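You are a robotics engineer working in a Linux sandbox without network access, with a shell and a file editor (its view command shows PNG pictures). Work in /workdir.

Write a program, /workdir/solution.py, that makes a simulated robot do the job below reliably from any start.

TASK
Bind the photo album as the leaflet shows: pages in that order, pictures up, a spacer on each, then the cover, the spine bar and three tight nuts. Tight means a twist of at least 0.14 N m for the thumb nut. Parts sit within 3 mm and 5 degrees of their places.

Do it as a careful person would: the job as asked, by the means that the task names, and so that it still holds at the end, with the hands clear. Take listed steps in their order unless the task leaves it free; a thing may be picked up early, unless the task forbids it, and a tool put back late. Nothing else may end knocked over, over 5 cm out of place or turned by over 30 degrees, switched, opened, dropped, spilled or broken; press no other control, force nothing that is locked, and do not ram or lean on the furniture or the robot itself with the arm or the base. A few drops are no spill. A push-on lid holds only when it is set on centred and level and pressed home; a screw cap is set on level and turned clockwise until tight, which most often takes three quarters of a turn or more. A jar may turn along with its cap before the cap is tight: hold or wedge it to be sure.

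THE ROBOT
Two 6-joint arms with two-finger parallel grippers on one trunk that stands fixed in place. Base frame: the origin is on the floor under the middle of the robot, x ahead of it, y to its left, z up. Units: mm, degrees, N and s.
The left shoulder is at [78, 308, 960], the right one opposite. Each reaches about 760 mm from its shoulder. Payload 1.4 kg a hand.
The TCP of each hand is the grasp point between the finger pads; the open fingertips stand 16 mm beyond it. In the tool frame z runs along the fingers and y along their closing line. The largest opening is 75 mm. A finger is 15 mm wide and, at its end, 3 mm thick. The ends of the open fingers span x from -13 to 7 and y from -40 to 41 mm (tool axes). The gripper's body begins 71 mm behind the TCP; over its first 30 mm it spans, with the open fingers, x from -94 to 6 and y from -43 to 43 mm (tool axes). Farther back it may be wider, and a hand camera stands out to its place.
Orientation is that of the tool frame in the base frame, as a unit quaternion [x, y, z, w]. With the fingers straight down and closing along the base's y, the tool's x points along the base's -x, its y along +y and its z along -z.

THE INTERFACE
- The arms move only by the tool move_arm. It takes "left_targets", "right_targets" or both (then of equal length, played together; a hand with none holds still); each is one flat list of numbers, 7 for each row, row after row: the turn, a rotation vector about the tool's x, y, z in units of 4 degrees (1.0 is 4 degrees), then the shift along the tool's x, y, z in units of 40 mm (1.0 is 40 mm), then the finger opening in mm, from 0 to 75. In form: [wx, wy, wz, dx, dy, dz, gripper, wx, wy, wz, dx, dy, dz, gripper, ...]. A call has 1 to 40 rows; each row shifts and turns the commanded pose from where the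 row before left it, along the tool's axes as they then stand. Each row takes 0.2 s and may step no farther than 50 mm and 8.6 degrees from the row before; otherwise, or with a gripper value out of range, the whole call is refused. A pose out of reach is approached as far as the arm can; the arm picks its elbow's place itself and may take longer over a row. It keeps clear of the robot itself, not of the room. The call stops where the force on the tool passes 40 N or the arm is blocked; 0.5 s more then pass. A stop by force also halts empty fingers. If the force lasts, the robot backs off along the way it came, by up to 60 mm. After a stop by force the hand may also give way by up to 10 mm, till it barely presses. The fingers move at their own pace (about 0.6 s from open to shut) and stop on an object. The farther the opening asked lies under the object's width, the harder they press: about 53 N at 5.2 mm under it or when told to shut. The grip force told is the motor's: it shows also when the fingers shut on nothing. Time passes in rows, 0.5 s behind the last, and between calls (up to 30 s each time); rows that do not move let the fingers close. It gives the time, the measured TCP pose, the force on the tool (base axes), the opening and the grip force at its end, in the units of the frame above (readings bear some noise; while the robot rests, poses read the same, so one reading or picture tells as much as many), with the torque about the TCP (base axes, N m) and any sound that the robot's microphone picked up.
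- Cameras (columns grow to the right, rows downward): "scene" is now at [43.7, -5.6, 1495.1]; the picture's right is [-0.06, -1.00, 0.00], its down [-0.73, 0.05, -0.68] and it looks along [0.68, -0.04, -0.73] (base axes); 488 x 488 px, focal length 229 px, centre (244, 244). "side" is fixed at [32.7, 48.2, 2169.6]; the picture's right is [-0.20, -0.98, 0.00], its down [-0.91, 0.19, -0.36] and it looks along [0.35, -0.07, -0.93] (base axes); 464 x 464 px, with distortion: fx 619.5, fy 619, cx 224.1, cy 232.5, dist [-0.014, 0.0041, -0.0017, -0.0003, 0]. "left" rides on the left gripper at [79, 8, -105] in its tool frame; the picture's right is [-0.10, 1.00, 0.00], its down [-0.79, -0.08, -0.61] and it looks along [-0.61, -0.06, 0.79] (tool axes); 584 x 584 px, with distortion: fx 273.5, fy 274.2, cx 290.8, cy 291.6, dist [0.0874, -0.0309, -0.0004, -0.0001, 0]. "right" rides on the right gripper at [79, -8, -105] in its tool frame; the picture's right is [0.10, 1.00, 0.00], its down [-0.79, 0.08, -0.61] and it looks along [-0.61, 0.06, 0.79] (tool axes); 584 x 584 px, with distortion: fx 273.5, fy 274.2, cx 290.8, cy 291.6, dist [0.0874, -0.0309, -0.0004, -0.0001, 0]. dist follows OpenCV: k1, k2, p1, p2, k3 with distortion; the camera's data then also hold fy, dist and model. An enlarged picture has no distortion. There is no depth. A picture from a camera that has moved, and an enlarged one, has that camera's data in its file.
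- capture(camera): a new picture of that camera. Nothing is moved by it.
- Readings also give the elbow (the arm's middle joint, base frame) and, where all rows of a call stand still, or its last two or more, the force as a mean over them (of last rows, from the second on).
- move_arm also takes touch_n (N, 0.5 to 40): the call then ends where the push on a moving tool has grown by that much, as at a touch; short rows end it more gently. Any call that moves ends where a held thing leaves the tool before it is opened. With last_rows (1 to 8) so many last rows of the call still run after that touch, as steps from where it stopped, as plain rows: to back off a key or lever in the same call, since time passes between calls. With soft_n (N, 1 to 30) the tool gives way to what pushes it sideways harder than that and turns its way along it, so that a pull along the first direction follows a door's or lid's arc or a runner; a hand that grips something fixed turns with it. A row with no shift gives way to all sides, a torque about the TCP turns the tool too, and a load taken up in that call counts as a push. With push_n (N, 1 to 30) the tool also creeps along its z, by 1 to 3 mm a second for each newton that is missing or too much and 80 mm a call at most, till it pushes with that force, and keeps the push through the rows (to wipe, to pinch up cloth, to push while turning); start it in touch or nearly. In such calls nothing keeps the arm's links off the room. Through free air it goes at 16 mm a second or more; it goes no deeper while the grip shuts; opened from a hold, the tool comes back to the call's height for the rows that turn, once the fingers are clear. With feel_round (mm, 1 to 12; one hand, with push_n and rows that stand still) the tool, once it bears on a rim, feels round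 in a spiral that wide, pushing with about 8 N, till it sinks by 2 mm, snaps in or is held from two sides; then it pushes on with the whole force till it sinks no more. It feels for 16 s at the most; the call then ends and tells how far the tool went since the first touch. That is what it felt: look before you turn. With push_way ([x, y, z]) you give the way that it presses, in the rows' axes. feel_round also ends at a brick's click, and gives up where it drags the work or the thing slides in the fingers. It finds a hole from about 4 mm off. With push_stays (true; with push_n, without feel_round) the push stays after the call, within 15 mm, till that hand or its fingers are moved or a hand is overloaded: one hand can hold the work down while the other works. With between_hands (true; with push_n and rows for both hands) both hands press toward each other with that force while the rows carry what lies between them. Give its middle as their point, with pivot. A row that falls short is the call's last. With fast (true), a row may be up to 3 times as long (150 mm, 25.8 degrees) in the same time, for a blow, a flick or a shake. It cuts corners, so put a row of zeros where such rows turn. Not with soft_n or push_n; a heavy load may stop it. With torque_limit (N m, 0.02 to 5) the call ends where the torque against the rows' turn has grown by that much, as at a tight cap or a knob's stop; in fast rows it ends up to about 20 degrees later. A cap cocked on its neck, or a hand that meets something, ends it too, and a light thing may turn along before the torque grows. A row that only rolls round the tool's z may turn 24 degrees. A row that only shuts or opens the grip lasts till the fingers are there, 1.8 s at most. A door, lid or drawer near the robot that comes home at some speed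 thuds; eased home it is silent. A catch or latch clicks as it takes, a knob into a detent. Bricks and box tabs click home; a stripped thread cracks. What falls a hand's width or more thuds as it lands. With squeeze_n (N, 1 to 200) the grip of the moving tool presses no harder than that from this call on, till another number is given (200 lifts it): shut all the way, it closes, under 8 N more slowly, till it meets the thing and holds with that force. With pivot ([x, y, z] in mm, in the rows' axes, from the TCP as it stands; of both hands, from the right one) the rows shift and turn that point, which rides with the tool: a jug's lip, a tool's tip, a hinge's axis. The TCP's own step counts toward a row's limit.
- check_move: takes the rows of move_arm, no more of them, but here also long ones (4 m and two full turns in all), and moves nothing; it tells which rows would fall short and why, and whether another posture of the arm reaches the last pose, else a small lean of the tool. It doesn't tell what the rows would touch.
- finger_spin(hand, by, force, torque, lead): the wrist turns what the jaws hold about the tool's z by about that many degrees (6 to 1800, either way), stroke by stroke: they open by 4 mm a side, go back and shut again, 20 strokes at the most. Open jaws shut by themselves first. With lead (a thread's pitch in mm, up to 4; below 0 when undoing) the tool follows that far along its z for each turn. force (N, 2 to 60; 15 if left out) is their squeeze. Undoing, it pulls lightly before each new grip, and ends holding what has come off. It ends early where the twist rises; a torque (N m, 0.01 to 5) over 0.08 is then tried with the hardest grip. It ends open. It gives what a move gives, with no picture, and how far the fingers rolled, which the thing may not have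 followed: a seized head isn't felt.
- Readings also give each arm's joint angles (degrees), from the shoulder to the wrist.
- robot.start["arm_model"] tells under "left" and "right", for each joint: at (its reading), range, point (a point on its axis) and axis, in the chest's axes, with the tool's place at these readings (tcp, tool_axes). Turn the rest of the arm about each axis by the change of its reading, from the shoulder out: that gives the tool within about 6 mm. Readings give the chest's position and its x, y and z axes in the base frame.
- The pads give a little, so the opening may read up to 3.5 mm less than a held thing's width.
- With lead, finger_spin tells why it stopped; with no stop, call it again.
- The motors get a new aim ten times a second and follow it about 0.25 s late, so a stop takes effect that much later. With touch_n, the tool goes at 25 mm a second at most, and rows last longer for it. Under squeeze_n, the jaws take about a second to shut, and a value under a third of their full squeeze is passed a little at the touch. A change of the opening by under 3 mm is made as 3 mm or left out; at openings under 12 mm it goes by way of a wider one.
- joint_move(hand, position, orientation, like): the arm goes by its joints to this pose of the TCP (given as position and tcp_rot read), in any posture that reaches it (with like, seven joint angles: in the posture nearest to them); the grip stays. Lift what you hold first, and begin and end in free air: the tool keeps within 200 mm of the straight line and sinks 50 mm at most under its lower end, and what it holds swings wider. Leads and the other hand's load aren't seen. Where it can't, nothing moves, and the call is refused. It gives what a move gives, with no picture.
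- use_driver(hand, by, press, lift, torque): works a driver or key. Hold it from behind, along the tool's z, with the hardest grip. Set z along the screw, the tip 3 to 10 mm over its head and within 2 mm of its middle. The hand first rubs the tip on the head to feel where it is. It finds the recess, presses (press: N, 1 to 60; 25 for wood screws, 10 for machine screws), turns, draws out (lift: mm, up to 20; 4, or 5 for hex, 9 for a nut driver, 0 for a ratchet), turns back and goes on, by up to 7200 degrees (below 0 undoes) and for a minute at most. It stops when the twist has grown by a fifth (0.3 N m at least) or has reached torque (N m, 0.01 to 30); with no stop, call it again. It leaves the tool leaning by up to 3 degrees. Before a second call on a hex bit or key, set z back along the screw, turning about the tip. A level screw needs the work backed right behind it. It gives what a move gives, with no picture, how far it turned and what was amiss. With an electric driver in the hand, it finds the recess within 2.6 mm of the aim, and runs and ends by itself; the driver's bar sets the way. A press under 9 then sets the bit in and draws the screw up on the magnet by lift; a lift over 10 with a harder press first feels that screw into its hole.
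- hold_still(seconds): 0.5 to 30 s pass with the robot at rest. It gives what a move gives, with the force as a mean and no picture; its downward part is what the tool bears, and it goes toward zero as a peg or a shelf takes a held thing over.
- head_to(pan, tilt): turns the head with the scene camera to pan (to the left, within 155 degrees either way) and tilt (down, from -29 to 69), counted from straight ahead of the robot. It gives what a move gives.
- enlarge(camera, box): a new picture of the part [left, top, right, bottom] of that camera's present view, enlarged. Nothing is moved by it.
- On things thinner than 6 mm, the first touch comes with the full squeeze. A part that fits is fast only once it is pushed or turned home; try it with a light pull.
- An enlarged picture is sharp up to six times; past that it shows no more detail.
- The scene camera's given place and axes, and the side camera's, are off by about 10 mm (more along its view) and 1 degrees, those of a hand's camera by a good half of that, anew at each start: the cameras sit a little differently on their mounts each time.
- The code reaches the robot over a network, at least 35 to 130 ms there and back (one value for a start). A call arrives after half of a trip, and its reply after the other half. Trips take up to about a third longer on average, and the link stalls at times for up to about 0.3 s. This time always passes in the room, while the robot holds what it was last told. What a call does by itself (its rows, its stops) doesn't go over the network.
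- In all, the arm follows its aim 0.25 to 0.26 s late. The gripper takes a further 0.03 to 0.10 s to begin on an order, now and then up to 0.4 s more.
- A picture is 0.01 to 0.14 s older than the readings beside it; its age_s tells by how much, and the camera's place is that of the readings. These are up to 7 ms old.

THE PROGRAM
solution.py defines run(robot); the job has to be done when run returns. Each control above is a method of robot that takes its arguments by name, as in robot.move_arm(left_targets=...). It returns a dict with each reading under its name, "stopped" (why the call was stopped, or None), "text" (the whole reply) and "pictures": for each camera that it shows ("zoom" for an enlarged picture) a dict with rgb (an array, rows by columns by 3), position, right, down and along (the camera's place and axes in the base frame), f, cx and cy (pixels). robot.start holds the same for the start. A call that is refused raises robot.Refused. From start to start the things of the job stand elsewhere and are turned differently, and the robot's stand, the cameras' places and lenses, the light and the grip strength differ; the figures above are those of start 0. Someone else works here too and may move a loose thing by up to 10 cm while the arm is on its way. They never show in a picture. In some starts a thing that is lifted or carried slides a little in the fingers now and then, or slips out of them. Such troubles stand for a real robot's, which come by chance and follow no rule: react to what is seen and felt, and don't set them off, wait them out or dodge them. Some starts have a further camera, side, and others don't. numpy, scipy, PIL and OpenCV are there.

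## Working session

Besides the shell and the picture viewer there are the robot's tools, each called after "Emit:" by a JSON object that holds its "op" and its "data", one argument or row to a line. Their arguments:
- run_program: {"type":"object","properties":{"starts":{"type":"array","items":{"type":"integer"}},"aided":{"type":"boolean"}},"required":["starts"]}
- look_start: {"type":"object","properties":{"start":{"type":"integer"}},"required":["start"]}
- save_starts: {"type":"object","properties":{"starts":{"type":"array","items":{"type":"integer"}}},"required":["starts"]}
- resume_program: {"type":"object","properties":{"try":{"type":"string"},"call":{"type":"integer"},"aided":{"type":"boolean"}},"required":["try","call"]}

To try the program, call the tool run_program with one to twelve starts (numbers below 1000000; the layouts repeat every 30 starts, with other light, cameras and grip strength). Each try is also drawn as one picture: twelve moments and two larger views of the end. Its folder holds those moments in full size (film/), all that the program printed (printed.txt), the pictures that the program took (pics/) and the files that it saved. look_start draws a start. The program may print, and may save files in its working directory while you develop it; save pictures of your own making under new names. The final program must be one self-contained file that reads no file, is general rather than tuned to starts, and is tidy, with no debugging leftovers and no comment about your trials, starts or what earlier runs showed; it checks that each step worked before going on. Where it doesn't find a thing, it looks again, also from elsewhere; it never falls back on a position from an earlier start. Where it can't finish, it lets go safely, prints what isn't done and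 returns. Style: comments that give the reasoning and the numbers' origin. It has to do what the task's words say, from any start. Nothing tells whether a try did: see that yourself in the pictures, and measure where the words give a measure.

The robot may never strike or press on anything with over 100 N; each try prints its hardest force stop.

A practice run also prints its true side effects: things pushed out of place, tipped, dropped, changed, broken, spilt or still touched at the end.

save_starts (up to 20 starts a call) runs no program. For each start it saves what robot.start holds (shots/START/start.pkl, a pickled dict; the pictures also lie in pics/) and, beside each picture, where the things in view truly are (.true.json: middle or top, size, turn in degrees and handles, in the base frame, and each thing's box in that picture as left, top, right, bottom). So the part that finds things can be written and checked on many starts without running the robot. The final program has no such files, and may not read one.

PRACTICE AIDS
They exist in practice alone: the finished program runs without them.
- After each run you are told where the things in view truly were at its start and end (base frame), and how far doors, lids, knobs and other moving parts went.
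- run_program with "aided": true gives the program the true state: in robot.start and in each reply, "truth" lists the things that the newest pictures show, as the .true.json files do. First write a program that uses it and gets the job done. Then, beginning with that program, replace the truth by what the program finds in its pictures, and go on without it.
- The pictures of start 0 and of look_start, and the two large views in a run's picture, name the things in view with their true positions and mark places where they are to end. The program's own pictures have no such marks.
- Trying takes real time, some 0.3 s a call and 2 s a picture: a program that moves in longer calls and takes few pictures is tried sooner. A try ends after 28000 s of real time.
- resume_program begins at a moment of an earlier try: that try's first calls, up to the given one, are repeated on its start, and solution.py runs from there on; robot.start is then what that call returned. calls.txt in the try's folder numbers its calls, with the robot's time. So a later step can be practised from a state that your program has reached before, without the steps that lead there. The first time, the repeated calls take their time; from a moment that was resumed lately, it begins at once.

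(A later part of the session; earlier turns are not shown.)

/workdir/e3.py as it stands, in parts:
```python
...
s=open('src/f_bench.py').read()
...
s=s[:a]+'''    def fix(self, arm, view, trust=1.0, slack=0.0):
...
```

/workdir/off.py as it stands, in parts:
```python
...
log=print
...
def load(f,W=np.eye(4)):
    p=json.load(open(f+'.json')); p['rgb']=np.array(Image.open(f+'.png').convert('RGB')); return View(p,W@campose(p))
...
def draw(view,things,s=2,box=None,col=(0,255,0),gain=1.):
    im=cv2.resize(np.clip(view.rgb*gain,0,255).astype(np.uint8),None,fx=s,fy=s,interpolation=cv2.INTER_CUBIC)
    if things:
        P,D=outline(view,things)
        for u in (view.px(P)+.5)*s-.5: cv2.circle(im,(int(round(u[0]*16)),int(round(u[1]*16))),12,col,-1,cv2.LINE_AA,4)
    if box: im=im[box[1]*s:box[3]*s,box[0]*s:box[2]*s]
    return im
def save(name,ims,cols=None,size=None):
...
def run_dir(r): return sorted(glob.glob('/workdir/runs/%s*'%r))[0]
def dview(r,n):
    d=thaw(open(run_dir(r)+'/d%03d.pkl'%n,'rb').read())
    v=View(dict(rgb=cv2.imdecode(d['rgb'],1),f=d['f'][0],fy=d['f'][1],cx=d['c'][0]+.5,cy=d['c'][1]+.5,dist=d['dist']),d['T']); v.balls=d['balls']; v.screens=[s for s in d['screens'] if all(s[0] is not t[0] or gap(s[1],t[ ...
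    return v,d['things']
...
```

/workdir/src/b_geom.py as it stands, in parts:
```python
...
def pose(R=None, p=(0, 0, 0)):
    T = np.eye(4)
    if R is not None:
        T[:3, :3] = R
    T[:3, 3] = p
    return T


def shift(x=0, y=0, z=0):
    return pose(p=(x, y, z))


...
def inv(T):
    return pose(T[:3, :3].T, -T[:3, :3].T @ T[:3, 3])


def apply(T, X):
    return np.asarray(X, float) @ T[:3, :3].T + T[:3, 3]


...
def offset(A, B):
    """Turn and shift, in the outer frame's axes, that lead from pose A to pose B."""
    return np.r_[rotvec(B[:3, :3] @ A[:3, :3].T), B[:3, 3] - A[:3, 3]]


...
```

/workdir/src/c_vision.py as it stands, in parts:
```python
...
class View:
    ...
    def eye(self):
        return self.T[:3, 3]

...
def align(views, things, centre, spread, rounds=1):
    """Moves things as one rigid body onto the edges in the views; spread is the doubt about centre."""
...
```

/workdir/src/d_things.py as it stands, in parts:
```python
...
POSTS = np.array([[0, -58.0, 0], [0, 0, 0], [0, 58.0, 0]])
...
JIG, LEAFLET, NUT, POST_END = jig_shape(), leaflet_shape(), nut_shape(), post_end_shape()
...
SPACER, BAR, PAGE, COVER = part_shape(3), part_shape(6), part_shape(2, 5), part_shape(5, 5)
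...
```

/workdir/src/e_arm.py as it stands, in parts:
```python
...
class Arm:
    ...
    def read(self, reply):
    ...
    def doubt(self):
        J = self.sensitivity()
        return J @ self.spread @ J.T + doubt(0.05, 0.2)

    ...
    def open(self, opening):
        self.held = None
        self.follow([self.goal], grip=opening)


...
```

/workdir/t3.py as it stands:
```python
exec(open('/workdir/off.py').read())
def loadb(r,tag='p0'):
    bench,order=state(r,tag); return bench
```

Emit:
{"op": "run_program", "data": {
  "starts": [77],
  "aided": true
}}

```text
start 77: the program ran to its end; ended at 99 s after 62 calls; force stops 0; side effects: none; picture: runs/037_start77/film.png
truly, at the start (base frame, mm): purple album page middle [520.0, -245.0, 824.0], turned 90.0 degrees; spacer strip middle [530.0, 173.0, 756.0], turned -90.0 degrees; blue album page middle [520.0, -347.0, 824.0], turned 90.0 degrees; spacer strip middle [530.0, 217.0, 756.0], turned -90.0 degrees; green album page middle [520.0, -177.0, 824.0], turned 90.0 degrees; spacer strip middle [530.0, 261.0, 756.0], turned -90.0 degrees; yellow album page middle [520.0, -313.0, 824.0], turned 90.0 degrees; spacer strip middle [530.0, 305.0, 756.0], turned -90.0 degrees; orange album page middle [520.0, -381.0, 824.0], turned 90.0 degrees; spacer strip middle [530.0, 349.0, 756.0], turned -90.0 degrees; red album page middle [520.0, -211.0, 824.0], turned 90.0 degrees; spacer strip middle [530.0, 393.0, 756.0], turned -90.0 degrees; album front cover middle [520.0, -280.0, 818.0], turned 90.0 degrees; spine bar middle [530.0, 437.0, 758.0], turned -90.0 degrees; thumb nut middle [356.0, 139.0, 747.0], turned -63.0 degrees; thumb nut middle [401.0, 293.0, 747.0], turned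 179.0 degrees
truly, at the end (base frame, mm): purple album page middle [520.0, -245.0, 824.0], turned 90.0 degrees; spacer strip middle [530.0, 173.0, 756.0], turned -90.0 degrees; blue album page middle [520.0, -347.0, 824.0], turned 90.0 degrees; spacer strip middle [530.0, 217.0, 756.0], turned -90.0 degrees; green album page middle [520.0, -177.0, 824.0], turned 90.0 degrees; spacer strip middle [530.0, 261.0, 756.0], turned -90.0 degrees; yellow album page middle [520.0, -313.0, 824.0], turned 90.0 degrees; spacer strip middle [530.0, 305.0, 756.0], turned -90.0 degrees; orange album page middle [520.0, -381.0, 824.0], turned 90.0 degrees; spacer strip middle [530.0, 349.0, 756.0], turned -90.0 degrees; red album page middle [520.0, -211.0, 824.0], turned 90.0 degrees; spacer strip middle [530.0, 393.0, 756.0], turned -90.0 degrees; album front cover middle [520.0, -280.0, 818.0], turned 90.0 degrees; spine bar middle [530.0, 437.0, 758.0], turned -90.0 degrees; thumb nut middle [356.0, 139.0, 747.0], turned -63.0 degrees; thumb nut middle [401.0, 293.0, 747.0], turned 179.0 degrees
```

```bash
cd /workdir; cat runs/037*/log.txt | cut -c1-200; cat > t.py <<'E'
exec(open('/workdir/t3.py').read())
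rec=pickle.load(open(run_dir('037')+'/rec.pkl','rb'))
for tag,t,qa,q,aim,rd,F in rec:
    print('%-6s'%tag,round(t,2),'q',(q-qa)[:5],'err',offset(aim,rd)[3:], F)
E
python t.py | cut -c1-150
```

```text
[20.1  33.69 68.61 35.16 83.64 -7.6 ] [ 15.01  45.31  47.31  56.2   60.39 -42.37] [ 28.46  47.68  42.82  60.15 121.23  45.97]
6.10 times; it has an f, cx and cy of its own
6.10 times; it has an f, cx and cy of its own
arrive 4.6 q [-0.36 -0.38  0.59  0.17  0.15] err [-1.3  -4.56 -0.76] [-10.4  -4.8  -3.4]
arrive rest 5.7 q [-0.35 -0.43  0.59  0.16  0.15] err [-1.2  -4.46 -0.36] [-3.7 -1.2 -2.2]
arrive rest 6.7 q [-0.35 -0.44  0.59  0.16  0.15] err [-1.2  -4.46 -0.26] [-3.3 -1.3 -0.8]
back   8.3 q [ 0.07 -0.87  1.99 -1.53  0.23] err [-0.37 -0.04 -1.54] [-3.4 -0.2 -1. ]
back rest 9.3 q [ 0.06 -0.87  1.8  -1.33  0.21] err [-0.57 -0.04 -0.74] [-10.5  -1.3  -4.6]
zero   10.1 q [ 0.06 -0.87  1.79 -1.34  0.21] err [-0.47 -0.04 -0.64] [-10.   -2.   -4.4]
zero   10.9 q [ 0.05 -0.87  1.78 -1.34  0.21] err [-0.37 -0.14 -0.54] [-9.4 -2.6 -3.9]
zero   11.6 q [ 0.05 -0.84  1.72 -1.31  0.22] err [-0.37 -0.14 -0.54] [-9.5 -1.1 -4.7]
zero   12.5 q [ 0.04 -0.84  1.71 -1.32  0.18] err [-0.27 -0.14 -0.44] [-11.   -1.7  -4.4]
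zero   13.3 q [ 0.04 -0.82  1.68 -1.31  0.18] err [-0.27 -0.14 -0.34] [-10.   -1.4  -4.1]
zero   14.1 q [ 0.04 -0.82  1.67 -1.32  0.18] err [-0.17 -0.14 -0.34] [-8.9 -1.7 -4.7]
zero   14.8 q [ 0.04 -0.83  1.67 -1.33  0.2 ] err [-0.17 -0.14 -0.24] [-10.5  -1.   -4.1]
zero   15.6 q [ 0.05 -0.81  1.68 -1.34  0.2 ] err [-0.17 -0.04 -0.44] [-9.7 -1.5 -4.2]
zero   16.4 q [ 0.05 -0.78  1.62 -1.31  0.2 ] err [-0.17 -0.04 -0.44] [-9.6 -1.3 -3.9]
zero   17.1 q [ 0.04 -0.79  1.61 -1.32  0.2 ] err [-0.07 -0.14 -0.34] [-9.2 -1.4 -4.6]
grip   18.1 q [ 0.1  -0.67  0.8  -0.83  0.23] err [0.43 0.46 2.56] [-4.6 -0.4 -2.5]
grip   19.1 q [ 0.08 -0.55  1.11 -0.92  0.24] err [ 0.03  0.16 -0.24] [3.1 0.8 1.3]
grip   20.0 q [ 0.04 -0.28  0.39 -0.21  0.2 ] err [-0.47 -0.24  0.46] [-5.1 -1.  -0.9]
grip   21.0 q [ 0.09 -0.2   0.88 -0.64  0.2 ] err [-0.37  0.26 -2.44] [2.5 0.6 1.8]
grip   22.0 q [ 0.06 -0.27  0.48 -0.32  0.22] err [-0.27 -0.04 -0.04] [-4.2  0.  -1.4]
grip   22.9 q [ 0.07 -0.17  0.57 -0.42  0.23] err [-0.17 -0.04 -1.34] [2.3 0.8 1.2]
grip   23.9 q [ 0.03 -0.17  0.57 -0.42  0.21] err [-0.07 -0.24 -1.34] [0.8 0.6 0.7]
grip   24.9 q [ 0.02 -0.17  0.57 -0.41  0.21] err [-0.07 -0.34 -1.34] [0.4 0.5 0.4]
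small  25.9 q [ 0.03 -0.42  1.03 -0.51  0.22] err [-1.05 -0.56 -1.57] [-15.   -2.5  -5.4]
small  26.8 q [ 0.04 -0.2   0.19  0.1   0.22] err [-0.97 -0.44  0.46] [-3.8 -0.9 -1.7]
down1  28.0 q [ 0.13  0.92 -0.59  0.59  0.2 ] err [-0.57  0.66 -6.04] [8.2 2.  2.9]
down1  29.2 q [ 0.03  1.17 -0.82  0.69  0.2 ] err [ 0.13 -0.14 -7.14] [9.9 1.5 2.7]
down1  30.3 q [ 0.19  0.91 -0.38  0.41  0.21] err [-0.77  1.06 -6.94] [8.3 1.7 2.2]
down1  31.5 q [-0.01  0.98 -0.3   0.49  0.21] err [-0.57 -0.84 -8.14] [14.7  3.4  3.6]
down1  32.7 q [-0.01  1.45 -1.57  1.19  0.24] err [ 0.73 -0.64 -6.24] [3.9 0.9 2.5]
down1  33.8 q [ 0.08  1.22 -1.06  1.01  0.22] err [-0.57 -0.04 -6.74] [7.5 1.4 2.4]
down1  35.0 q [0.13 0.64 0.01 0.47 0.22] err [-1.87  0.26 -6.84] [10.4  2.1  3.4]
down6  37.2 q [ 0.16  0.62 -0.4   0.35  0.23] err [-0.37  0.96 -4.04] [1.  0.2 0.2]
down6  39.3 q [ 0.18  0.14  0.39 -0.03  0.22] err [-1.47  0.86 -3.74] [5.  1.2 1.7]
down6  41.5 q [0.12 0.34 0.   0.26 0.22] err [-1.17  0.36 -3.74] [5.  0.7 0.6]
down6  43.7 q [ 0.05  0.6  -0.48  0.58  0.2 ] err [-0.67 -0.14 -3.74] [4.8 0.6 1.5]
down6  45.8 q [0.03 0.13 0.31 0.09 0.21] err [-1.17 -0.54 -3.34] [4.2 1.6 1. ]
down6  48.1 q [-0.05  0.37 -0.11  0.27  0.2 ] err [-0.27 -1.14 -3.34] [-5.1 -0.4 -1.8]
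down6  50.3 q [0.09 0.28 0.19 0.04 0.2 ] err [-0.57  0.16 -3.94] [6.9 1.3 2.7]
down6s 53.0 q [0.12 0.24 0.17 0.13 0.19] err [-0.97  0.36 -3.54] [5.1 0.3 2.3]
down6s 55.8 q [ 0.1   0.68 -0.61  0.54  0.2 ] err [-0.17  0.36 -3.64] [4.8 0.8 0.6]
down6s 58.6 q [ 0.15  0.11  0.58 -0.05  0.2 ] err [-1.77  0.56 -4.54] [4.6 0.8 1.8]
down6s 61.3 q [ 0.05  0.4  -0.95  0.7   0.21] err [ 0.13 -0.04  0.66] [ 1.4 -0.4  1.9]
down6s 64.1 q [ 0.19  0.31 -0.21  0.35  0.2 ] err [-0.97  1.06 -2.34] [5.5 1.8 1.1]
down6s 66.9 q [ 0.11  0.75 -1.05  0.77  0.23] err [ 0.13  0.56 -2.14] [3.5 0.8 1.1]
down6s 69.7 q [ 0.1   0.3  -0.28  0.48  0.19] err [-1.07  0.16 -2.04] [3.5 0.6 1.7]
up6    71.8 q [-0.02 -0.78  0.88 -0.46  0.21] err [-0.67 -1.04  2.56] [-7.4 -2.1 -2.8]
up6    74.0 q [-0.03 -0.68  0.79 -0.55  0.21] err [-0.07 -0.94  2.36] [-12.9  -1.4  -4.9]
up6    76.2 q [ 0.19 -0.79  0.98 -0.64  0.22] err [-1.07  0.96  2.36] [-11.   -2.9  -3.5]
up6    78.3 q [ 0.13 -0.46  0.49 -0.21  0.23] err [-0.97  0.46  1.46] [-10.8  -1.2  -3.8]
up6    80.5 q [ 0.08 -0.67  0.91 -0.61  0.23] err [-0.57 -0.04  1.56] [ 3.8  1.3 -0.1]
up6    82.7 q [ 0.1  -0.73  0.89 -0.52  0.21] err [-1.07  0.16  2.16] [-5.2  0.2 -2.4]
up6    84.8 q [ 0.1  -0.4   0.36 -0.32  0.22] err [-0.07  0.36  1.96] [-5.4 -0.6 -2.2]
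touch  86.8 q [-0.04  0.73 -0.77  0.66  0.2 ] err [ 0.33 -0.84 -3.34] [12.4  2.6  2.2]
touch  88.8 q [ 0.12  0.65 -0.29  0.46  0.21] err [-0.87  0.36 -5.24] [7.9 2.8 1.9]
touch  90.8 q [ 0.11  0.96 -1.01  0.7   0.21] err [ 0.33  0.56 -4.04] [5.9 1.3 1.5]
touch  92.7 q [ 0.05  0.37 -0.5   0.65  0.21] err [-0.87 -0.24 -1.54] [6.7 0.7 2.1]
touch  94.7 q [ 0.03  0.63 -0.58  0.66  0.23] err [-0.37 -0.44 -3.54] [13.1  2.2  3.9]
touch  96.7 q [-0.04  0.5  -0.3   0.38  0.21] err [ 0.03 -0.94 -3.54] [13.5  3.3  4.2]
touch  98.6 q [ 0.    0.8  -0.87  0.86  0.2 ] err [-0.27 -0.64 -3.74] [-2.3  0.4 -0.5]
```

```bash
cd /workdir; for r in 71 76 83 88; do echo == $r; ./lg 034_start$r | awk '/=== NUT 0/{f=1} f' | grep -v "^  File\|^    \|^Traceback" | grep -B7 "^TROUBLE" | grep -B6 -A0 "fix.*#" | cut -c1-170 | head -16; done; grep -h "  fix" runs/034*/log.txt | awk '{print $2, int($3*20)/20}' | sort | uniq -c
```

```text
== 71
fetch nut left [-226.05  253.57  -40.  ] 8.0 60
  locate nut [0.62] [-0.02  0.    0.    2.81  0.02  0.91] [0.28 0.28 0.01 0.42 0.64 0.49] #259
at grasp [ 0.28  0.67  0.13 -4.13  1.59 -2.17] [-3.5  2.6  2.2]
shut 18.8 15.9 [ 0.27  1.08  0.11 -5.26  1.91 -2.4 ] [-0.4 -1.6 -0.6]
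  locate nut [0.28] [-0.02  0.12 -0.    0.54  0.31 -0.88] [0.81 0.84 0.01 0.87 1.44 0.5 ] #260
nut lifted 18.8 [-9.61  5.43 17.17]
  fix left 0.33 [-0.02 -0.02  0.01  0.55  0.13  0.58] [0.25 0.26 0.22 0.8  0.33 0.61] #261
TROUBLE Traceback (most recent call last):
--
shut 19.0 15.6 [-0.18 -0.04 -0.19 -1.86  0.14 -0.5 ] [ 0.4 -0.6 -0.3]
  locate nut [0.73] [ 0.01 -0.11  0.   -2.52  0.09 -0.18] [0.55 0.58 0.01 0.24 0.91 0.28] #267
nut lifted 19.0 [-8.76  0.17 19.24]
  fix left 0.47 [-0.05 -0.02  0.02  0.27 -0.16  0.45] [0.24 0.26 0.22 0.77 0.26 0.56] #268
  locate nut [0.76] [ 0.01 -0.02 -0.    0.05  0.01 -0.02] [0.59 0.56 0.01 0.68 0.43 0.25] #269
  nut at [-0.5   2.35 70.22] [0.05 0.11 0.41]
  fix left 0.34 [-0.04 -0.    0.01 -0.16 -0.33 -0.18] [0.19 0.23 0.21 0.64 0.23 0.37] #270
== 76
fetch nut left [-218.52 -106.36  -40.  ] 8.0 -60
  locate nut [0.61] [ 0.03  0.03  0.   -2.12 -1.83  0.94] [0.28 0.28 0.01 0.43 0.84 0.5 ] #233
at grasp [-0.15 -0.28  0.05 -0.17 -0.1   0.52] [0.1 0.3 2. ]
shut 19.4 18.8 [ 0.19 -0.15 -0.08 -1.23  1.32 -0.37] [0.1 0.9 0.8]
  locate nut [0.72] [-0.51  0.72 -0.   -0.68  0.28  0.46] [0.55 0.57 0.01 0.54 1.03 0.27] #234
nut lifted 19.4 [-9.84 -0.13 18.84]
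  fix left 0.32 [ 0.03 -0.   -0.04  0.1  -0.58 -0.55] [0.16 0.26 0.2  0.45 0.24 0.3 ] #235
--
fetch nut left [-216.41  -49.41  -40.  ] 8.0 -60
  locate nut [0.63] [ 0.01  0.01 -0.   -1.77 -1.64  1.19] [0.28 0.28 0.01 0.43 0.84 0.5 ] #240
at grasp [ 0.06  0.13  0.41  0.36  0.6  -0.5 ] [ 0.  -0.1  2.4]
shut 18.6 17.0 [-0.19 -0.08  0.24  0.51  0.39 -0.33] [-0.4  0.   2. ]
  locate nut [0.74] [-0.18 -0.02 -0.    0.37  0.41  0.02] [0.55 0.57 0.01 0.55 1.03 0.27] #241
nut lifted 18.6 [-8.61  0.1  19.32]
  fix left 0.34 [-0.02 -0.01  0.01 -0.04 -0.48  0.28] [0.16 0.26 0.2  0.47 0.23 0.28] #242
== 83
shut 18.8 15.5 [-0.01 -0.1  -0.38 -0.49 -0.04 -0.33] [ 3.2 -0.7 -0.5]
  locate nut [0.74] [-0.37  0.11  0.   -0.76 -0.45  0.23] [0.55 0.58 0.01 0.23 0.99 0.29] #236
nut lifted 18.8 [-9.04  0.   18.96]
  fix left 0.42 [ 0.01 -0.01 -0.01  0.14 -0.21  1.09] [0.23 0.24 0.22 0.78 0.38 0.61] #237
  locate nut [0.72] [ 0.76  0.76  0.   -0.21  0.23 -3.2 ] [0.6  0.58 0.01 0.66 0.53 0.28] #238
  nut at [-1.91  1.26 68.44] [ 0.34  1.48 -0.14]
  fix left 0.32 [-0.02  0.01  0.01 -0.53  0.06 -0.84] [0.2  0.23 0.21 0.72 0.33 0.44] #239
--
fetch nut left [-227.36  -14.5   -40.  ] 8.0 -90
  locate nut [0.56] [ 0.02  0.01 -0.   -1.65 -1.27  1.28] [0.28 0.29 0.01 0.11 0.86 0.54] #244
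at grasp [ 0.1   0.04 -0.13 -0.61 -0.13  0.01] [0.4 0.3 3.7]
shut 18.8 16.0 [ 0.2  -0.13 -0.02 -0.87  0.29 -0.96] [-0.8  0.6 -0.4]
  locate nut [0.76] [-0.31  0.01  0.   -0.77 -0.41  0.07] [0.55 0.59 0.01 0.13 0.98 0.28] #245
nut lifted 18.8 [-9.25 -0.12 18.48]
  fix left 0.39 [-0.01 -0.    0.    0.03 -0.01  0.58] [0.22 0.24 0.22 0.87 0.35 0.63] #246
--
== 88
fetch nut left [-176.1   -53.51  -40.  ] 8.0 -30
  locate nut [0.57] [ 0.04  0.03 -0.   -0.03 -0.57  0.25] [0.28 0.28 0.01 0.77 0.55 0.51] #246
at grasp [-0.02 -0.13 -0.3   0.12 -1.08 -0.4 ] [ 0.8 -1.1 -1.3]
shut 18.9 19.5 [ 0.25 -0.16 -0.35 -0.58  0.16 -1.1 ] [-0.4  0.6 -0.1]
  locate nut [0.72] [ 0.1  -0.14 -0.   -0.3  -0.16  0.38] [0.58 0.57 0.01 0.93 0.67 0.28] #247
nut lifted 18.9 [-9.1   0.15 18.24]
  fix left 0.36 [-0.01  0.   -0.    0.13 -0.2  -0.44] [0.15 0.24 0.2  0.46 0.22 0.28] #248
--
fasten 2 left 55.0 -80.0
fetch nut left [-98.61  47.12 -39.98] -19.8 -30
TROUBLE Traceback (most recent call last):
--
fasten 2 left 55.0 -80.0
nuts []
  fix left 0.48 [ 0.02  0.01 -0.   -0.02 -0.02 -0.1 ] [0.16 0.15 0.15 0.76 0.64 0.56] #290
--
      7 arm) 0
      4 left 0
      3 left 0.05
     15 left 0.1
      4 left 0.15
      8 left 0.2
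      6 left 0.3
      5 left 0.35
      6 left 0.4
     26 left 0.45
     65 left 0.5
    109 left 0.55
    167 left 0.6
    144 left 0.65
     72 left 0.7
      4 left 0.75
      5 right 0
      1 right 0.45
      7 right 0.5
     15 right 0.55
     22 right 0.6
     19 right 0.65
     21 right 0.7
     10 right 0.75
      1 right 0.8
```

```bash
cd /workdir; rm -f v/m.png; python - <<'E'
exec(open('/workdir/off.py').read())
ims=[]
for r,n in (('71',261),('71',268),('76',235),('83',239),('88',248),('77',231)):
    v,th=dview('034_start'+r,abs(n)); im=draw(v,th if n>0 else [],2,gain=min(2.2,215/np.percentile(v.rgb,99))); ims.append(im)
save('m',ims,3,660)
E
```

```text
(no output)
```

View /workdir/v/m.png

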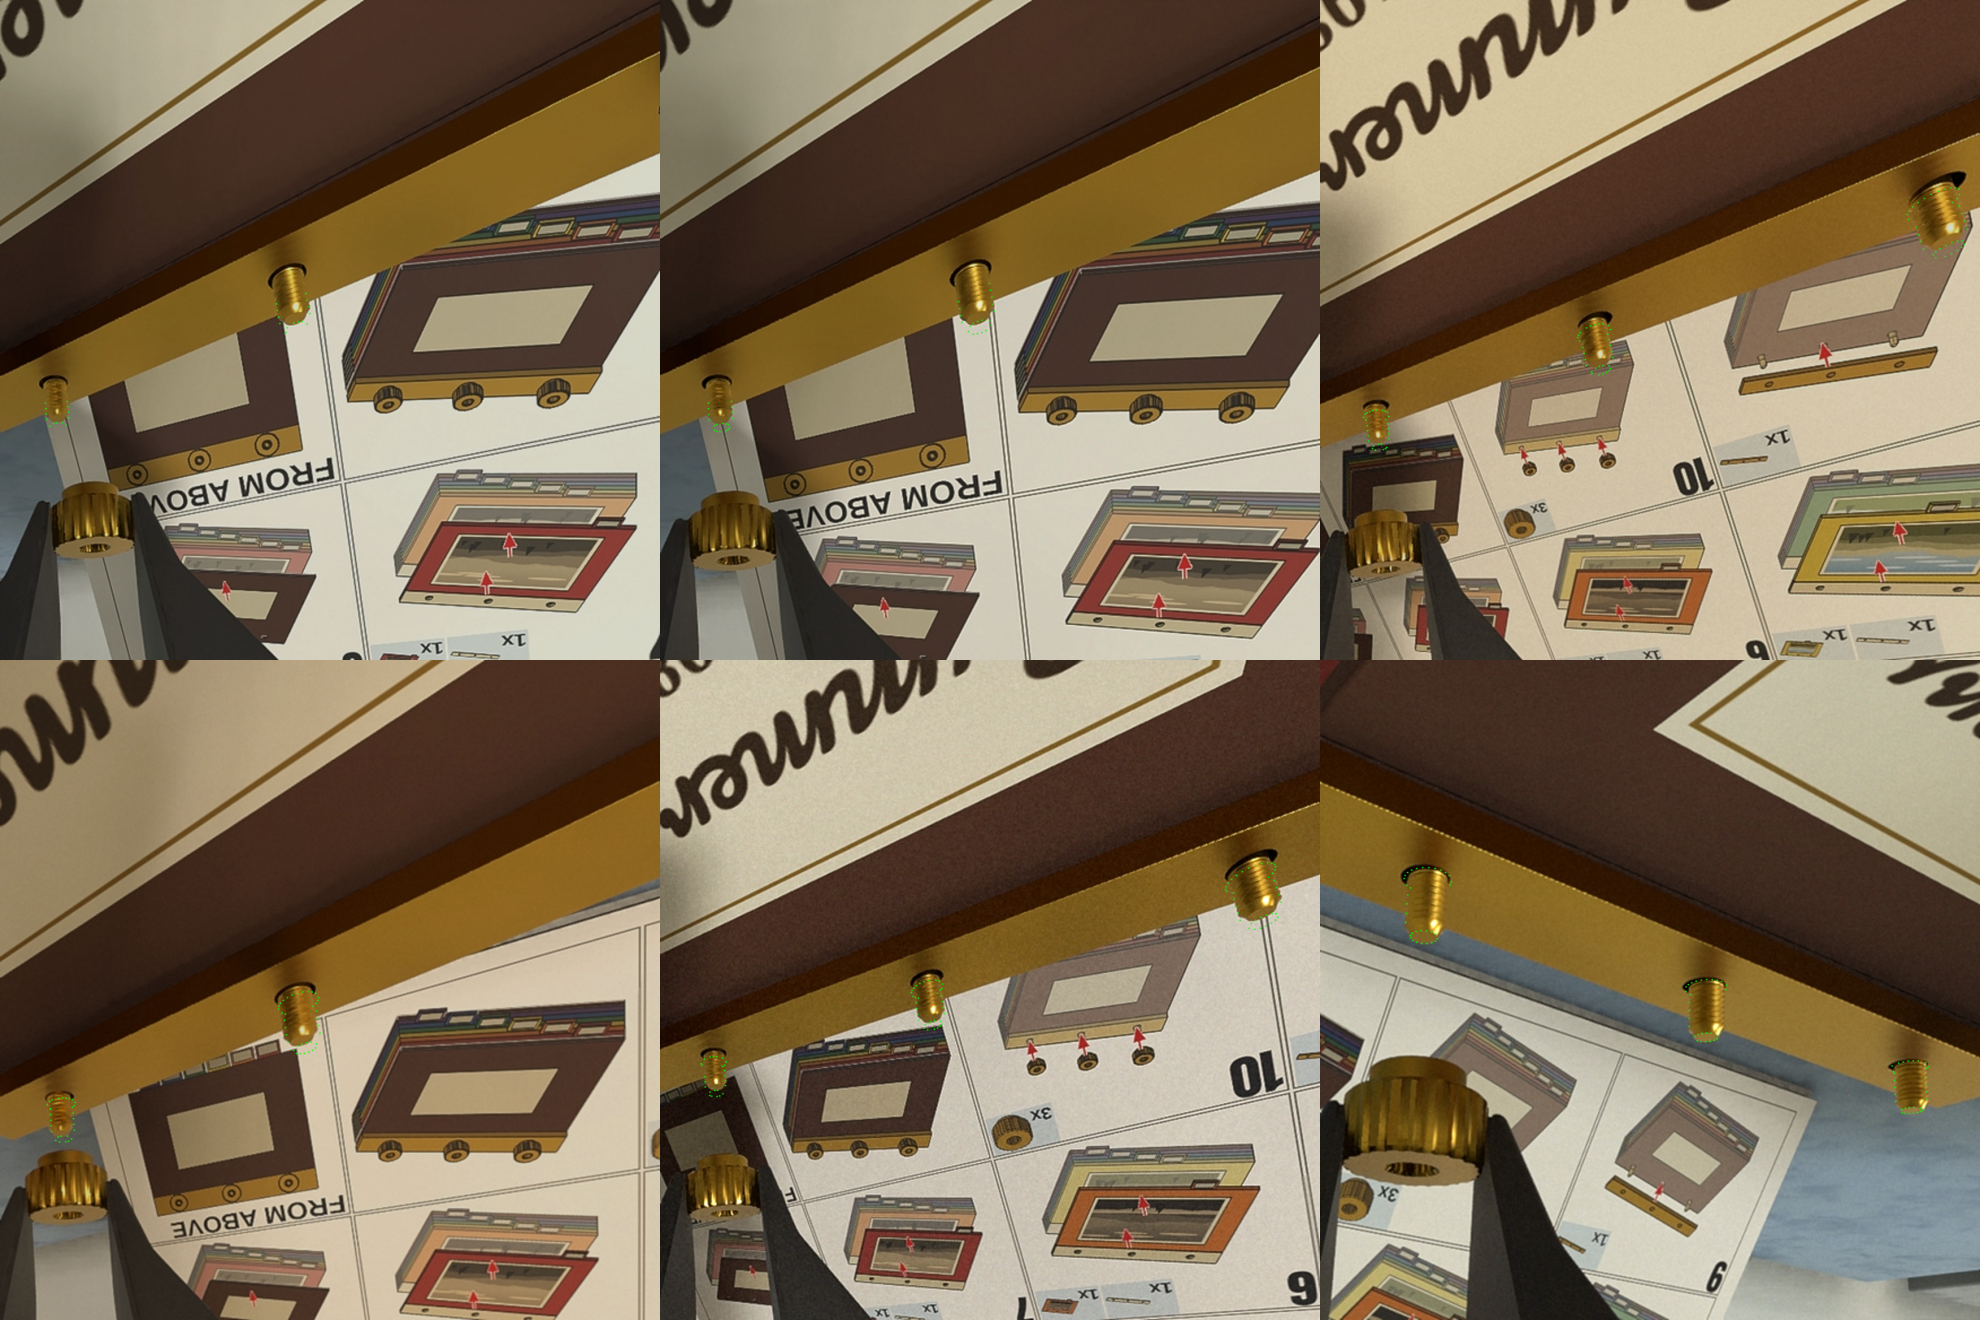

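```bash
cd /workdir; cat > t.py <<'E'
exec(open('/workdir/t3.py').read())
import re
def fixes(r):
    L=open(run_dir(r)+'/log.txt').read().split('\n'); on=False
    for i,l in enumerate(L):
        if l.startswith('=== NUT'): on=True
        if on and l.startswith('  fix') and L[i+1].startswith('    #'): yield int(L[i+1].split()[1]), float(l.split()[2]), l.split()[1]
for r in sys.argv[1:]:
    r='034_start'+r; b=loadb(r,'p14')
    for n,q,side in fixes(r):
        v,th=dview(r,n)
        if any(s is JIG for s,_ in th) or q==0: continue
        arm=b.left if side=='left' else b.right
        c=(v.T@inv(arm.mount))[:3,3]
        if c[2]<30: continue
        marks=[(s,shift(*POSTS[np.argmin(abs(POSTS[:,1]-T[1,3]))]+(0,0,41 if s is POST_END else 40))) for s,T in th]
        mv=th[0][1]@inv(marks[0][1]@pose(np.eye(3))) 
        scr=v.screens; v.screens=[s for s in scr if s[0] is not BAR]
        bar=[(BAR,shift(z=35))]
        f1=align([v],marks+bar,c,doubt(.3,2),2)
        v.screens=[(s,f1.move@T) if s is not NUT or T[2,3]<42 else (s,T) for s,T in scr]
        f2=align([v],[(s,f1.move@T) for s,T in marks],c,doubt(.2,.8),1)
        p=POSTS[np.argmin(abs(POSTS[:,1]-c[1]))]+(0,0,50)
        print(r[-2:],n,side,len(marks),sum(s is NUT for s,_ in marks),'old',q,np.round(th[0][1][:3,3]-marks[0][1][:3,3],1),'bar',round(f1.quality,2),apply(f1.move,p)-p,'posts',round(f2.quality,2),apply(f2.move@f1.move,p)-p)
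E
python t.py 71 76 83 88 77
```

```text
71 261 left 3 0 old 0.33 [-0.6 -0.1 -0.6] bar 0.67 [-1.38  0.05 -2.92] posts 0.57 [-1.32  0.05 -2.78]
71 268 left 3 0 old 0.47 [-0.3  0.2 -0.5] bar 0.67 [-0.96  0.21 -2.64] posts 0.6 [-0.96  0.21 -2.5 ]
71 270 left 3 0 old 0.34 [0.2 0.4 0.2] bar 0.7 [-0.33  0.42 -1.8 ] posts 0.58 [-0.34  0.43 -1.62]
71 277 left 3 0 old 0.41 [-1.  -0.4 -1.8] bar 0.64 [-1.54 -0.57 -2.42] posts 0.55 [-1.46 -0.53 -2.34]
71 279 left 3 0 old 0.63 [ 0.1 -0.2 -0.6] bar 0.65 [-0.71 -0.28 -0.89] posts 0.56 [-0.79 -0.27 -0.75]
71 286 left 3 0 old 0.22 [ 0.  -0.1  0.3] bar 0.47 [ 0.31  1.51 -1.96] posts 0.4 [ 0.24  1.54 -2.02]
76 235 left 3 0 old 0.32 [-0.1  0.6  0.6] bar 0.64 [-1.28  1.22 -1.71] posts 0.54 [-1.37  1.22 -1.51]
76 242 left 3 0 old 0.34 [ 0.   0.5 -0.3] bar 0.61 [-1.37  1.08 -1.55] posts 0.5 [-1.36  1.08 -1.37]
76 249 left 3 0 old 0.5 [-0.4  0.2 -1. ] bar 0.66 [-0.65  0.37 -1.87] posts 0.57 [-0.69  0.38 -1.72]
76 251 left 3 0 old 0.61 [ 0.   0.4 -0.5] bar 0.68 [-0.22  0.43 -1.21] posts 0.58 [-0.2   0.46 -1.12]
76 253 left 3 0 old 0.52 [-0.3 -0.2 -0.4] bar 0.71 [-0.61 -0.25 -0.97] posts 0.6 [-0.6  -0.25 -0.94]
76 260 left 2 0 old 0.6 [-0.4 -0.1 -0.4] bar 0.58 [-1.24  0.69 -2.3 ] posts 0.54 [-1.19  0.44 -1.88]
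76 264 left 3 1 old 0.6 [ 0.1  0.2 -1. ] bar 0.44 [ 0.39  0.03 -0.93] posts 0.56 [ 0.44  0.   -0.93]
76 266 left 3 1 old 0.61 [ 0.1 -0.4 -0. ] bar 0.51 [ 0.22 -0.5  -1.75] posts 0.6 [ 0.33 -0.62 -0.15]
76 268 left 3 1 old 0.69 [-0.2  0.6 -0.5] bar 0.49 [-0.47  0.7  -0.78] posts 0.66 [-0.43  0.66 -0.81]
76 275 left 2 1 old 0.65 [ 0.5  0.1 -0.1] bar 0.51 [ 0.01  0.16 -0.92] posts 0.67 [-0.05  0.2  -1.03]
76 279 left 3 2 old 0.67 [ 0.3  0.1 -1.1] bar 0.56 [ 0.21  0.23 -1.05] posts 0.62 [ 0.24  0.16 -1.11]
76 281 left 3 2 old 0.67 [ 0.4  0.3 -0.3] bar 0.54 [ 0.47  0.25 -0.41] posts 0.65 [ 0.5   0.24 -0.43]
76 283 left 3 2 old 0.73 [-0.2  0.3 -0.9] bar 0.57 [-0.42  0.51 -0.82] posts 0.69 [-0.39  0.44 -0.83]
76 290 left 2 2 old 0.75 [ 0.1  0.  -0.6] bar 0.56 [-3.    2.29 -0.11] posts 0.61 [-2.59  2.1  -0.09]
76 292 left 3 3 old 0.65 [ 0.4 -0.4 -0.7] bar 0.58 [ 0.4  -0.33 -0.65] posts 0.66 [ 0.41 -0.33 -0.65]
76 295 left 2 2 old 0.67 [ 0.7 -0.6 -0.7] bar 0.54 [-2.32 -0.27  0.12] posts 0.61 [-1.59 -0.46  0.07]
76 297 left 3 3 old 0.65 [ 0.3 -0.3 -0.8] bar 0.58 [ 0.36 -0.3  -0.88] posts 0.65 [ 0.36 -0.3  -0.89]
76 300 left 2 2 old 0.73 [ 0.1 -0.5 -0.7] bar 0.52 [-3.   -0.35 -0.11] posts 0.6 [-2.09 -0.41 -0.14]
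76 302 left 3 3 old 0.66 [ 0.4  0.  -0.9] bar 0.62 [ 0.51 -0.02 -0.94] posts 0.67 [ 0.58 -0.06 -0.98]
76 305 left 2 2 old 0.77 [ 0.   0.  -0.5] bar 0.67 [ 0.06  0.02 -0.64] posts 0.78 [ 0.08 -0.   -0.69]
83 237 left 3 0 old 0.42 [-0.1  0.2 -1.1] bar 0.67 [ 0.31 -0.11 -1.93] posts 0.59 [ 0.33 -0.1  -1.79]
83 239 left 3 0 old 0.32 [ 0.5 -0.   0.8] bar 0.66 [ 0.41 -0.39 -1.12] posts 0.59 [ 0.42 -0.41 -0.94]
83 246 left 3 0 old 0.39 [-0.   0.  -0.6] bar 0.68 [ 0.5  -0.33 -1.45] posts 0.59 [ 0.55 -0.29 -1.32]
83 253 left 3 0 old 0.49 [-0.1 -0.3 -0.7] bar 0.7 [ 0.32 -0.61 -1.41] posts 0.61 [ 0.39 -0.64 -1.25]
83 255 left 3 0 old 0.55 [ 0.1  0.6 -0.5] bar 0.68 [ 0.58  0.59 -0.81] posts 0.6 [ 0.67  0.58 -0.74]
83 257 left 3 0 old 0.65 [-0.4 -0.3 -0.7] bar 0.72 [ 0.04 -0.32 -1.1 ] posts 0.64 [ 0.03 -0.32 -0.95]
83 263 left 2 0 old 0.74 [-0.3 -0.1 -0.5] bar 0.61 [-0.73  0.54 -1.91] posts 0.6 [-0.51  0.56 -1.55]
83 267 left 3 1 old 0.53 [-0.5 -0.6 -1.5] bar 0.42 [-1.21  0.18 -1.85] posts 0.47 [-1.   -0.   -1.13]
83 269 left 3 1 old 0.55 [0.8 0.5 0.2] bar 0.46 [-0.07  1.03  0.06] posts 0.5 [0.52 0.55 0.14]
83 271 left 3 1 old 0.69 [ 0.2  0.3 -0.5] bar 0.47 [ 0.04  0.37 -2.07] posts 0.63 [ 0.37  0.29 -0.56]
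83 278 left 2 1 old 0.7 [ 0.7 -0.1 -0.4] bar 0.42 [-0.7   1.15 -0.69] posts 0.61 [-0.52  0.88 -0.83]
88 248 left 3 0 old 0.36 [-0.1  0.2  0.4] bar 0.65 [-0.56  0.56 -1.93] posts 0.52 [-0.54  0.55 -1.86]
88 256 left 3 0 old 0.59 [-0.1  0.3 -1. ] bar 0.65 [-0.31  0.58 -1.71] posts 0.52 [-0.35  0.58 -1.6 ]
88 258 left 3 0 old 0.66 [ 0.4 -0.3 -0.4] bar 0.64 [-0.07 -0.18 -0.92] posts 0.63 [ 0.41 -0.3  -0.48]
88 260 left 3 0 old 0.59 [-0.5 -0.3 -0.3] bar 0.71 [-0.14  0.2  -1.07] posts 0.57 [-0.18  0.21 -1.04]
88 268 left 2 0 old 0.65 [ 0.4 -0.4 -0.2] bar 0.64 [-0.02 -0.49 -2.08] posts 0.59 [ 0.25  0.11 -1.7 ]
88 272 left 3 1 old 0.64 [ 1.   0.2 -1.3] bar 0.45 [ 0.54  0.45 -1.37] posts 0.54 [ 0.6   0.48 -1.36]
88 274 left 3 1 old 0.6 [ 0.5 -0.1  0. ] bar 0.52 [-0.38  0.26 -0.46] posts 0.57 [-0.33  0.31 -0.42]
88 276 left 3 1 old 0.67 [-0.  -0.1 -1.2] bar 0.51 [ 0.51 -0.38 -1.14] posts 0.64 [ 0.53 -0.37 -1.16]
88 278 left 3 1 old 0.6 [ 0.7 -0.2  0.1] bar 0.48 [-0.48  0.43 -0.15] posts 0.57 [-0.59  0.55 -0.18]
88 280 left 3 1 old 0.67 [ 0.2 -0.3 -0.4] bar 0.52 [ 0.19 -0.49 -1.89] posts 0.63 [ 0.47 -0.45 -0.5 ]
88 287 left 2 1 old 0.69 [ 0.5 -0.6 -0.4] bar 0.48 [-0.33  0.23 -0.58] posts 0.6 [-0.28  0.21 -0.44]
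77 231 right 3 0 old 0.56 [ 0.5 -0.5 -0.2] bar 0.6 [ 0.21 -0.87 -0.27] posts 0.52 [ 0.21 -0.91 -0.08]
77 233 right 3 0 old 0.52 [ 0.1 -0.   0.4] bar 0.65 [ 0.09 -0.02  0.3 ] posts 0.53 [ 0.06 -0.03  0.4 ]
77 235 right 3 0 old 0.54 [-0.2  0.1 -0.8] bar 0.69 [-0.17 -0.61 -0.93] posts 0.52 [-0.22 -0.65 -0.79]
77 244 right 2 0 old 0.61 [ 0.6  0.3 -0.1] bar 0.61 [-0.27 -0.47 -0.62] posts 0.58 [-0.12 -0.22 -0.03]
77 251 right 2 0 old 0.56 [ 0.6 -0.   0.3] bar 0.58 [2.29 0.37 3.56] posts 0.26 [2.27 0.44 3.68]
77 254 right 2 0 old 0.52 [ 0.4  0.3 -0.2] bar 0.6 [-0.25 -0.37 -1.75] posts 0.55 [-0.29 -0.43 -1.76]
77 258 left 3 1 old 0.59 [ 0.1 -0.1 -1.3] bar 0.56 [ 0.23 -0.22 -1.27] posts 0.58 [ 0.43 -0.28 -1.24]
77 260 left 3 1 old 0.63 [ 0.3 -0.1  0.8] bar 0.47 [ 0.39 -0.18 -0.63] posts 0.63 [ 0.52 -0.23  0.78]
77 262 left 3 1 old 0.72 [-0.9 -0.9 -0.5] bar 0.49 [-0.77 -0.99 -0.48] posts 0.63 [-0.78 -0.98 -0.49]
77 264 left 3 1 old 0.61 [ 0.1 -0.7  0.1] bar 0.46 [-1.15 -0.36 -0.25] posts 0.56 [-0.34 -0.75 -0.17]
77 266 left 3 1 old 0.68 [-0.9 -1.6 -0. ] bar 0.42 [ 0.63  0.71 -2.16] posts 0.29 [ 0.74  0.79 -2.19]
77 276 left 2 1 old 0.7 [1.1 0.6 0.3] bar 0.46 [-2.39  1.1   0.26] posts 0.42 [-2.46  1.18  0.3 ]
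77 280 left 3 2 old 0.65 [ 1.2  0.6 -0.7] bar 0.45 [-0.88  1.51 -0.07] posts 0.58 [ 0.2   1.78 -0.05]
77 282 left 3 2 old 0.65 [ 0.1  0.3 -0.2] bar 0.46 [-0.45  0.73 -0.17] posts 0.65 [-0.39  0.69 -0.12]
77 284 left 3 2 old 0.71 [ 0.1  0.5 -0.8] bar 0.57 [ 0.09  0.48 -0.8 ] posts 0.68 [ 0.1   0.52 -0.8 ]
77 286 left 3 2 old 0.63 [ 0.1 -0.1  0.1] bar 0.47 [-0.25  0.09  0.13] posts 0.63 [-0.21  0.05  0.14]
77 288 left 3 2 old 0.73 [ 0.6  0.5 -0.6] bar 0.58 [ 0.62  0.46 -0.66] posts 0.69 [ 0.61  0.46 -0.7 ]
77 296 left 2 2 old 0.71 [0.2 0.1 0.2] bar 0.52 [-0.91  0.85  0.06] posts 0.7 [-0.71  0.69  0.14]
77 298 right 3 3 old 0.7 [ 0.6 -0.3 -0.3] bar 0.56 [-0.18 -0.8   0.05] posts 0.69 [ 0.11 -0.62 -0.05]
77 301 right 2 2 old 0.71 [ 0.7 -0.3 -0.2] bar 0.46 [-1.56 -2.25  0.1 ] posts 0.68 [-1.07 -1.84  0.35]
77 303 left 3 3 old 0.66 [-0.3 -0.6 -0.3] bar 0.53 [-0.78 -0.45 -0.12] posts 0.65 [-0.44 -0.55 -0.17]
77 306 left 2 2 old 0.73 [-0.1 -0.4  0.1] bar 0.55 [-2.09 -0.03  0.48] posts 0.72 [-0.61 -0.19  0.28]
77 308 left 3 3 old 0.67 [-0.  -0.3 -0.4] bar 0.54 [-0.95  0.18 -0.01] posts 0.65 [-0.63  0.01 -0.08]
77 311 left 2 2 old 0.73 [ 0.3  0.2 -0.1] bar 0.52 [-0.56  0.76 -0.22] posts 0.72 [-0.38  0.67 -0.13]
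```

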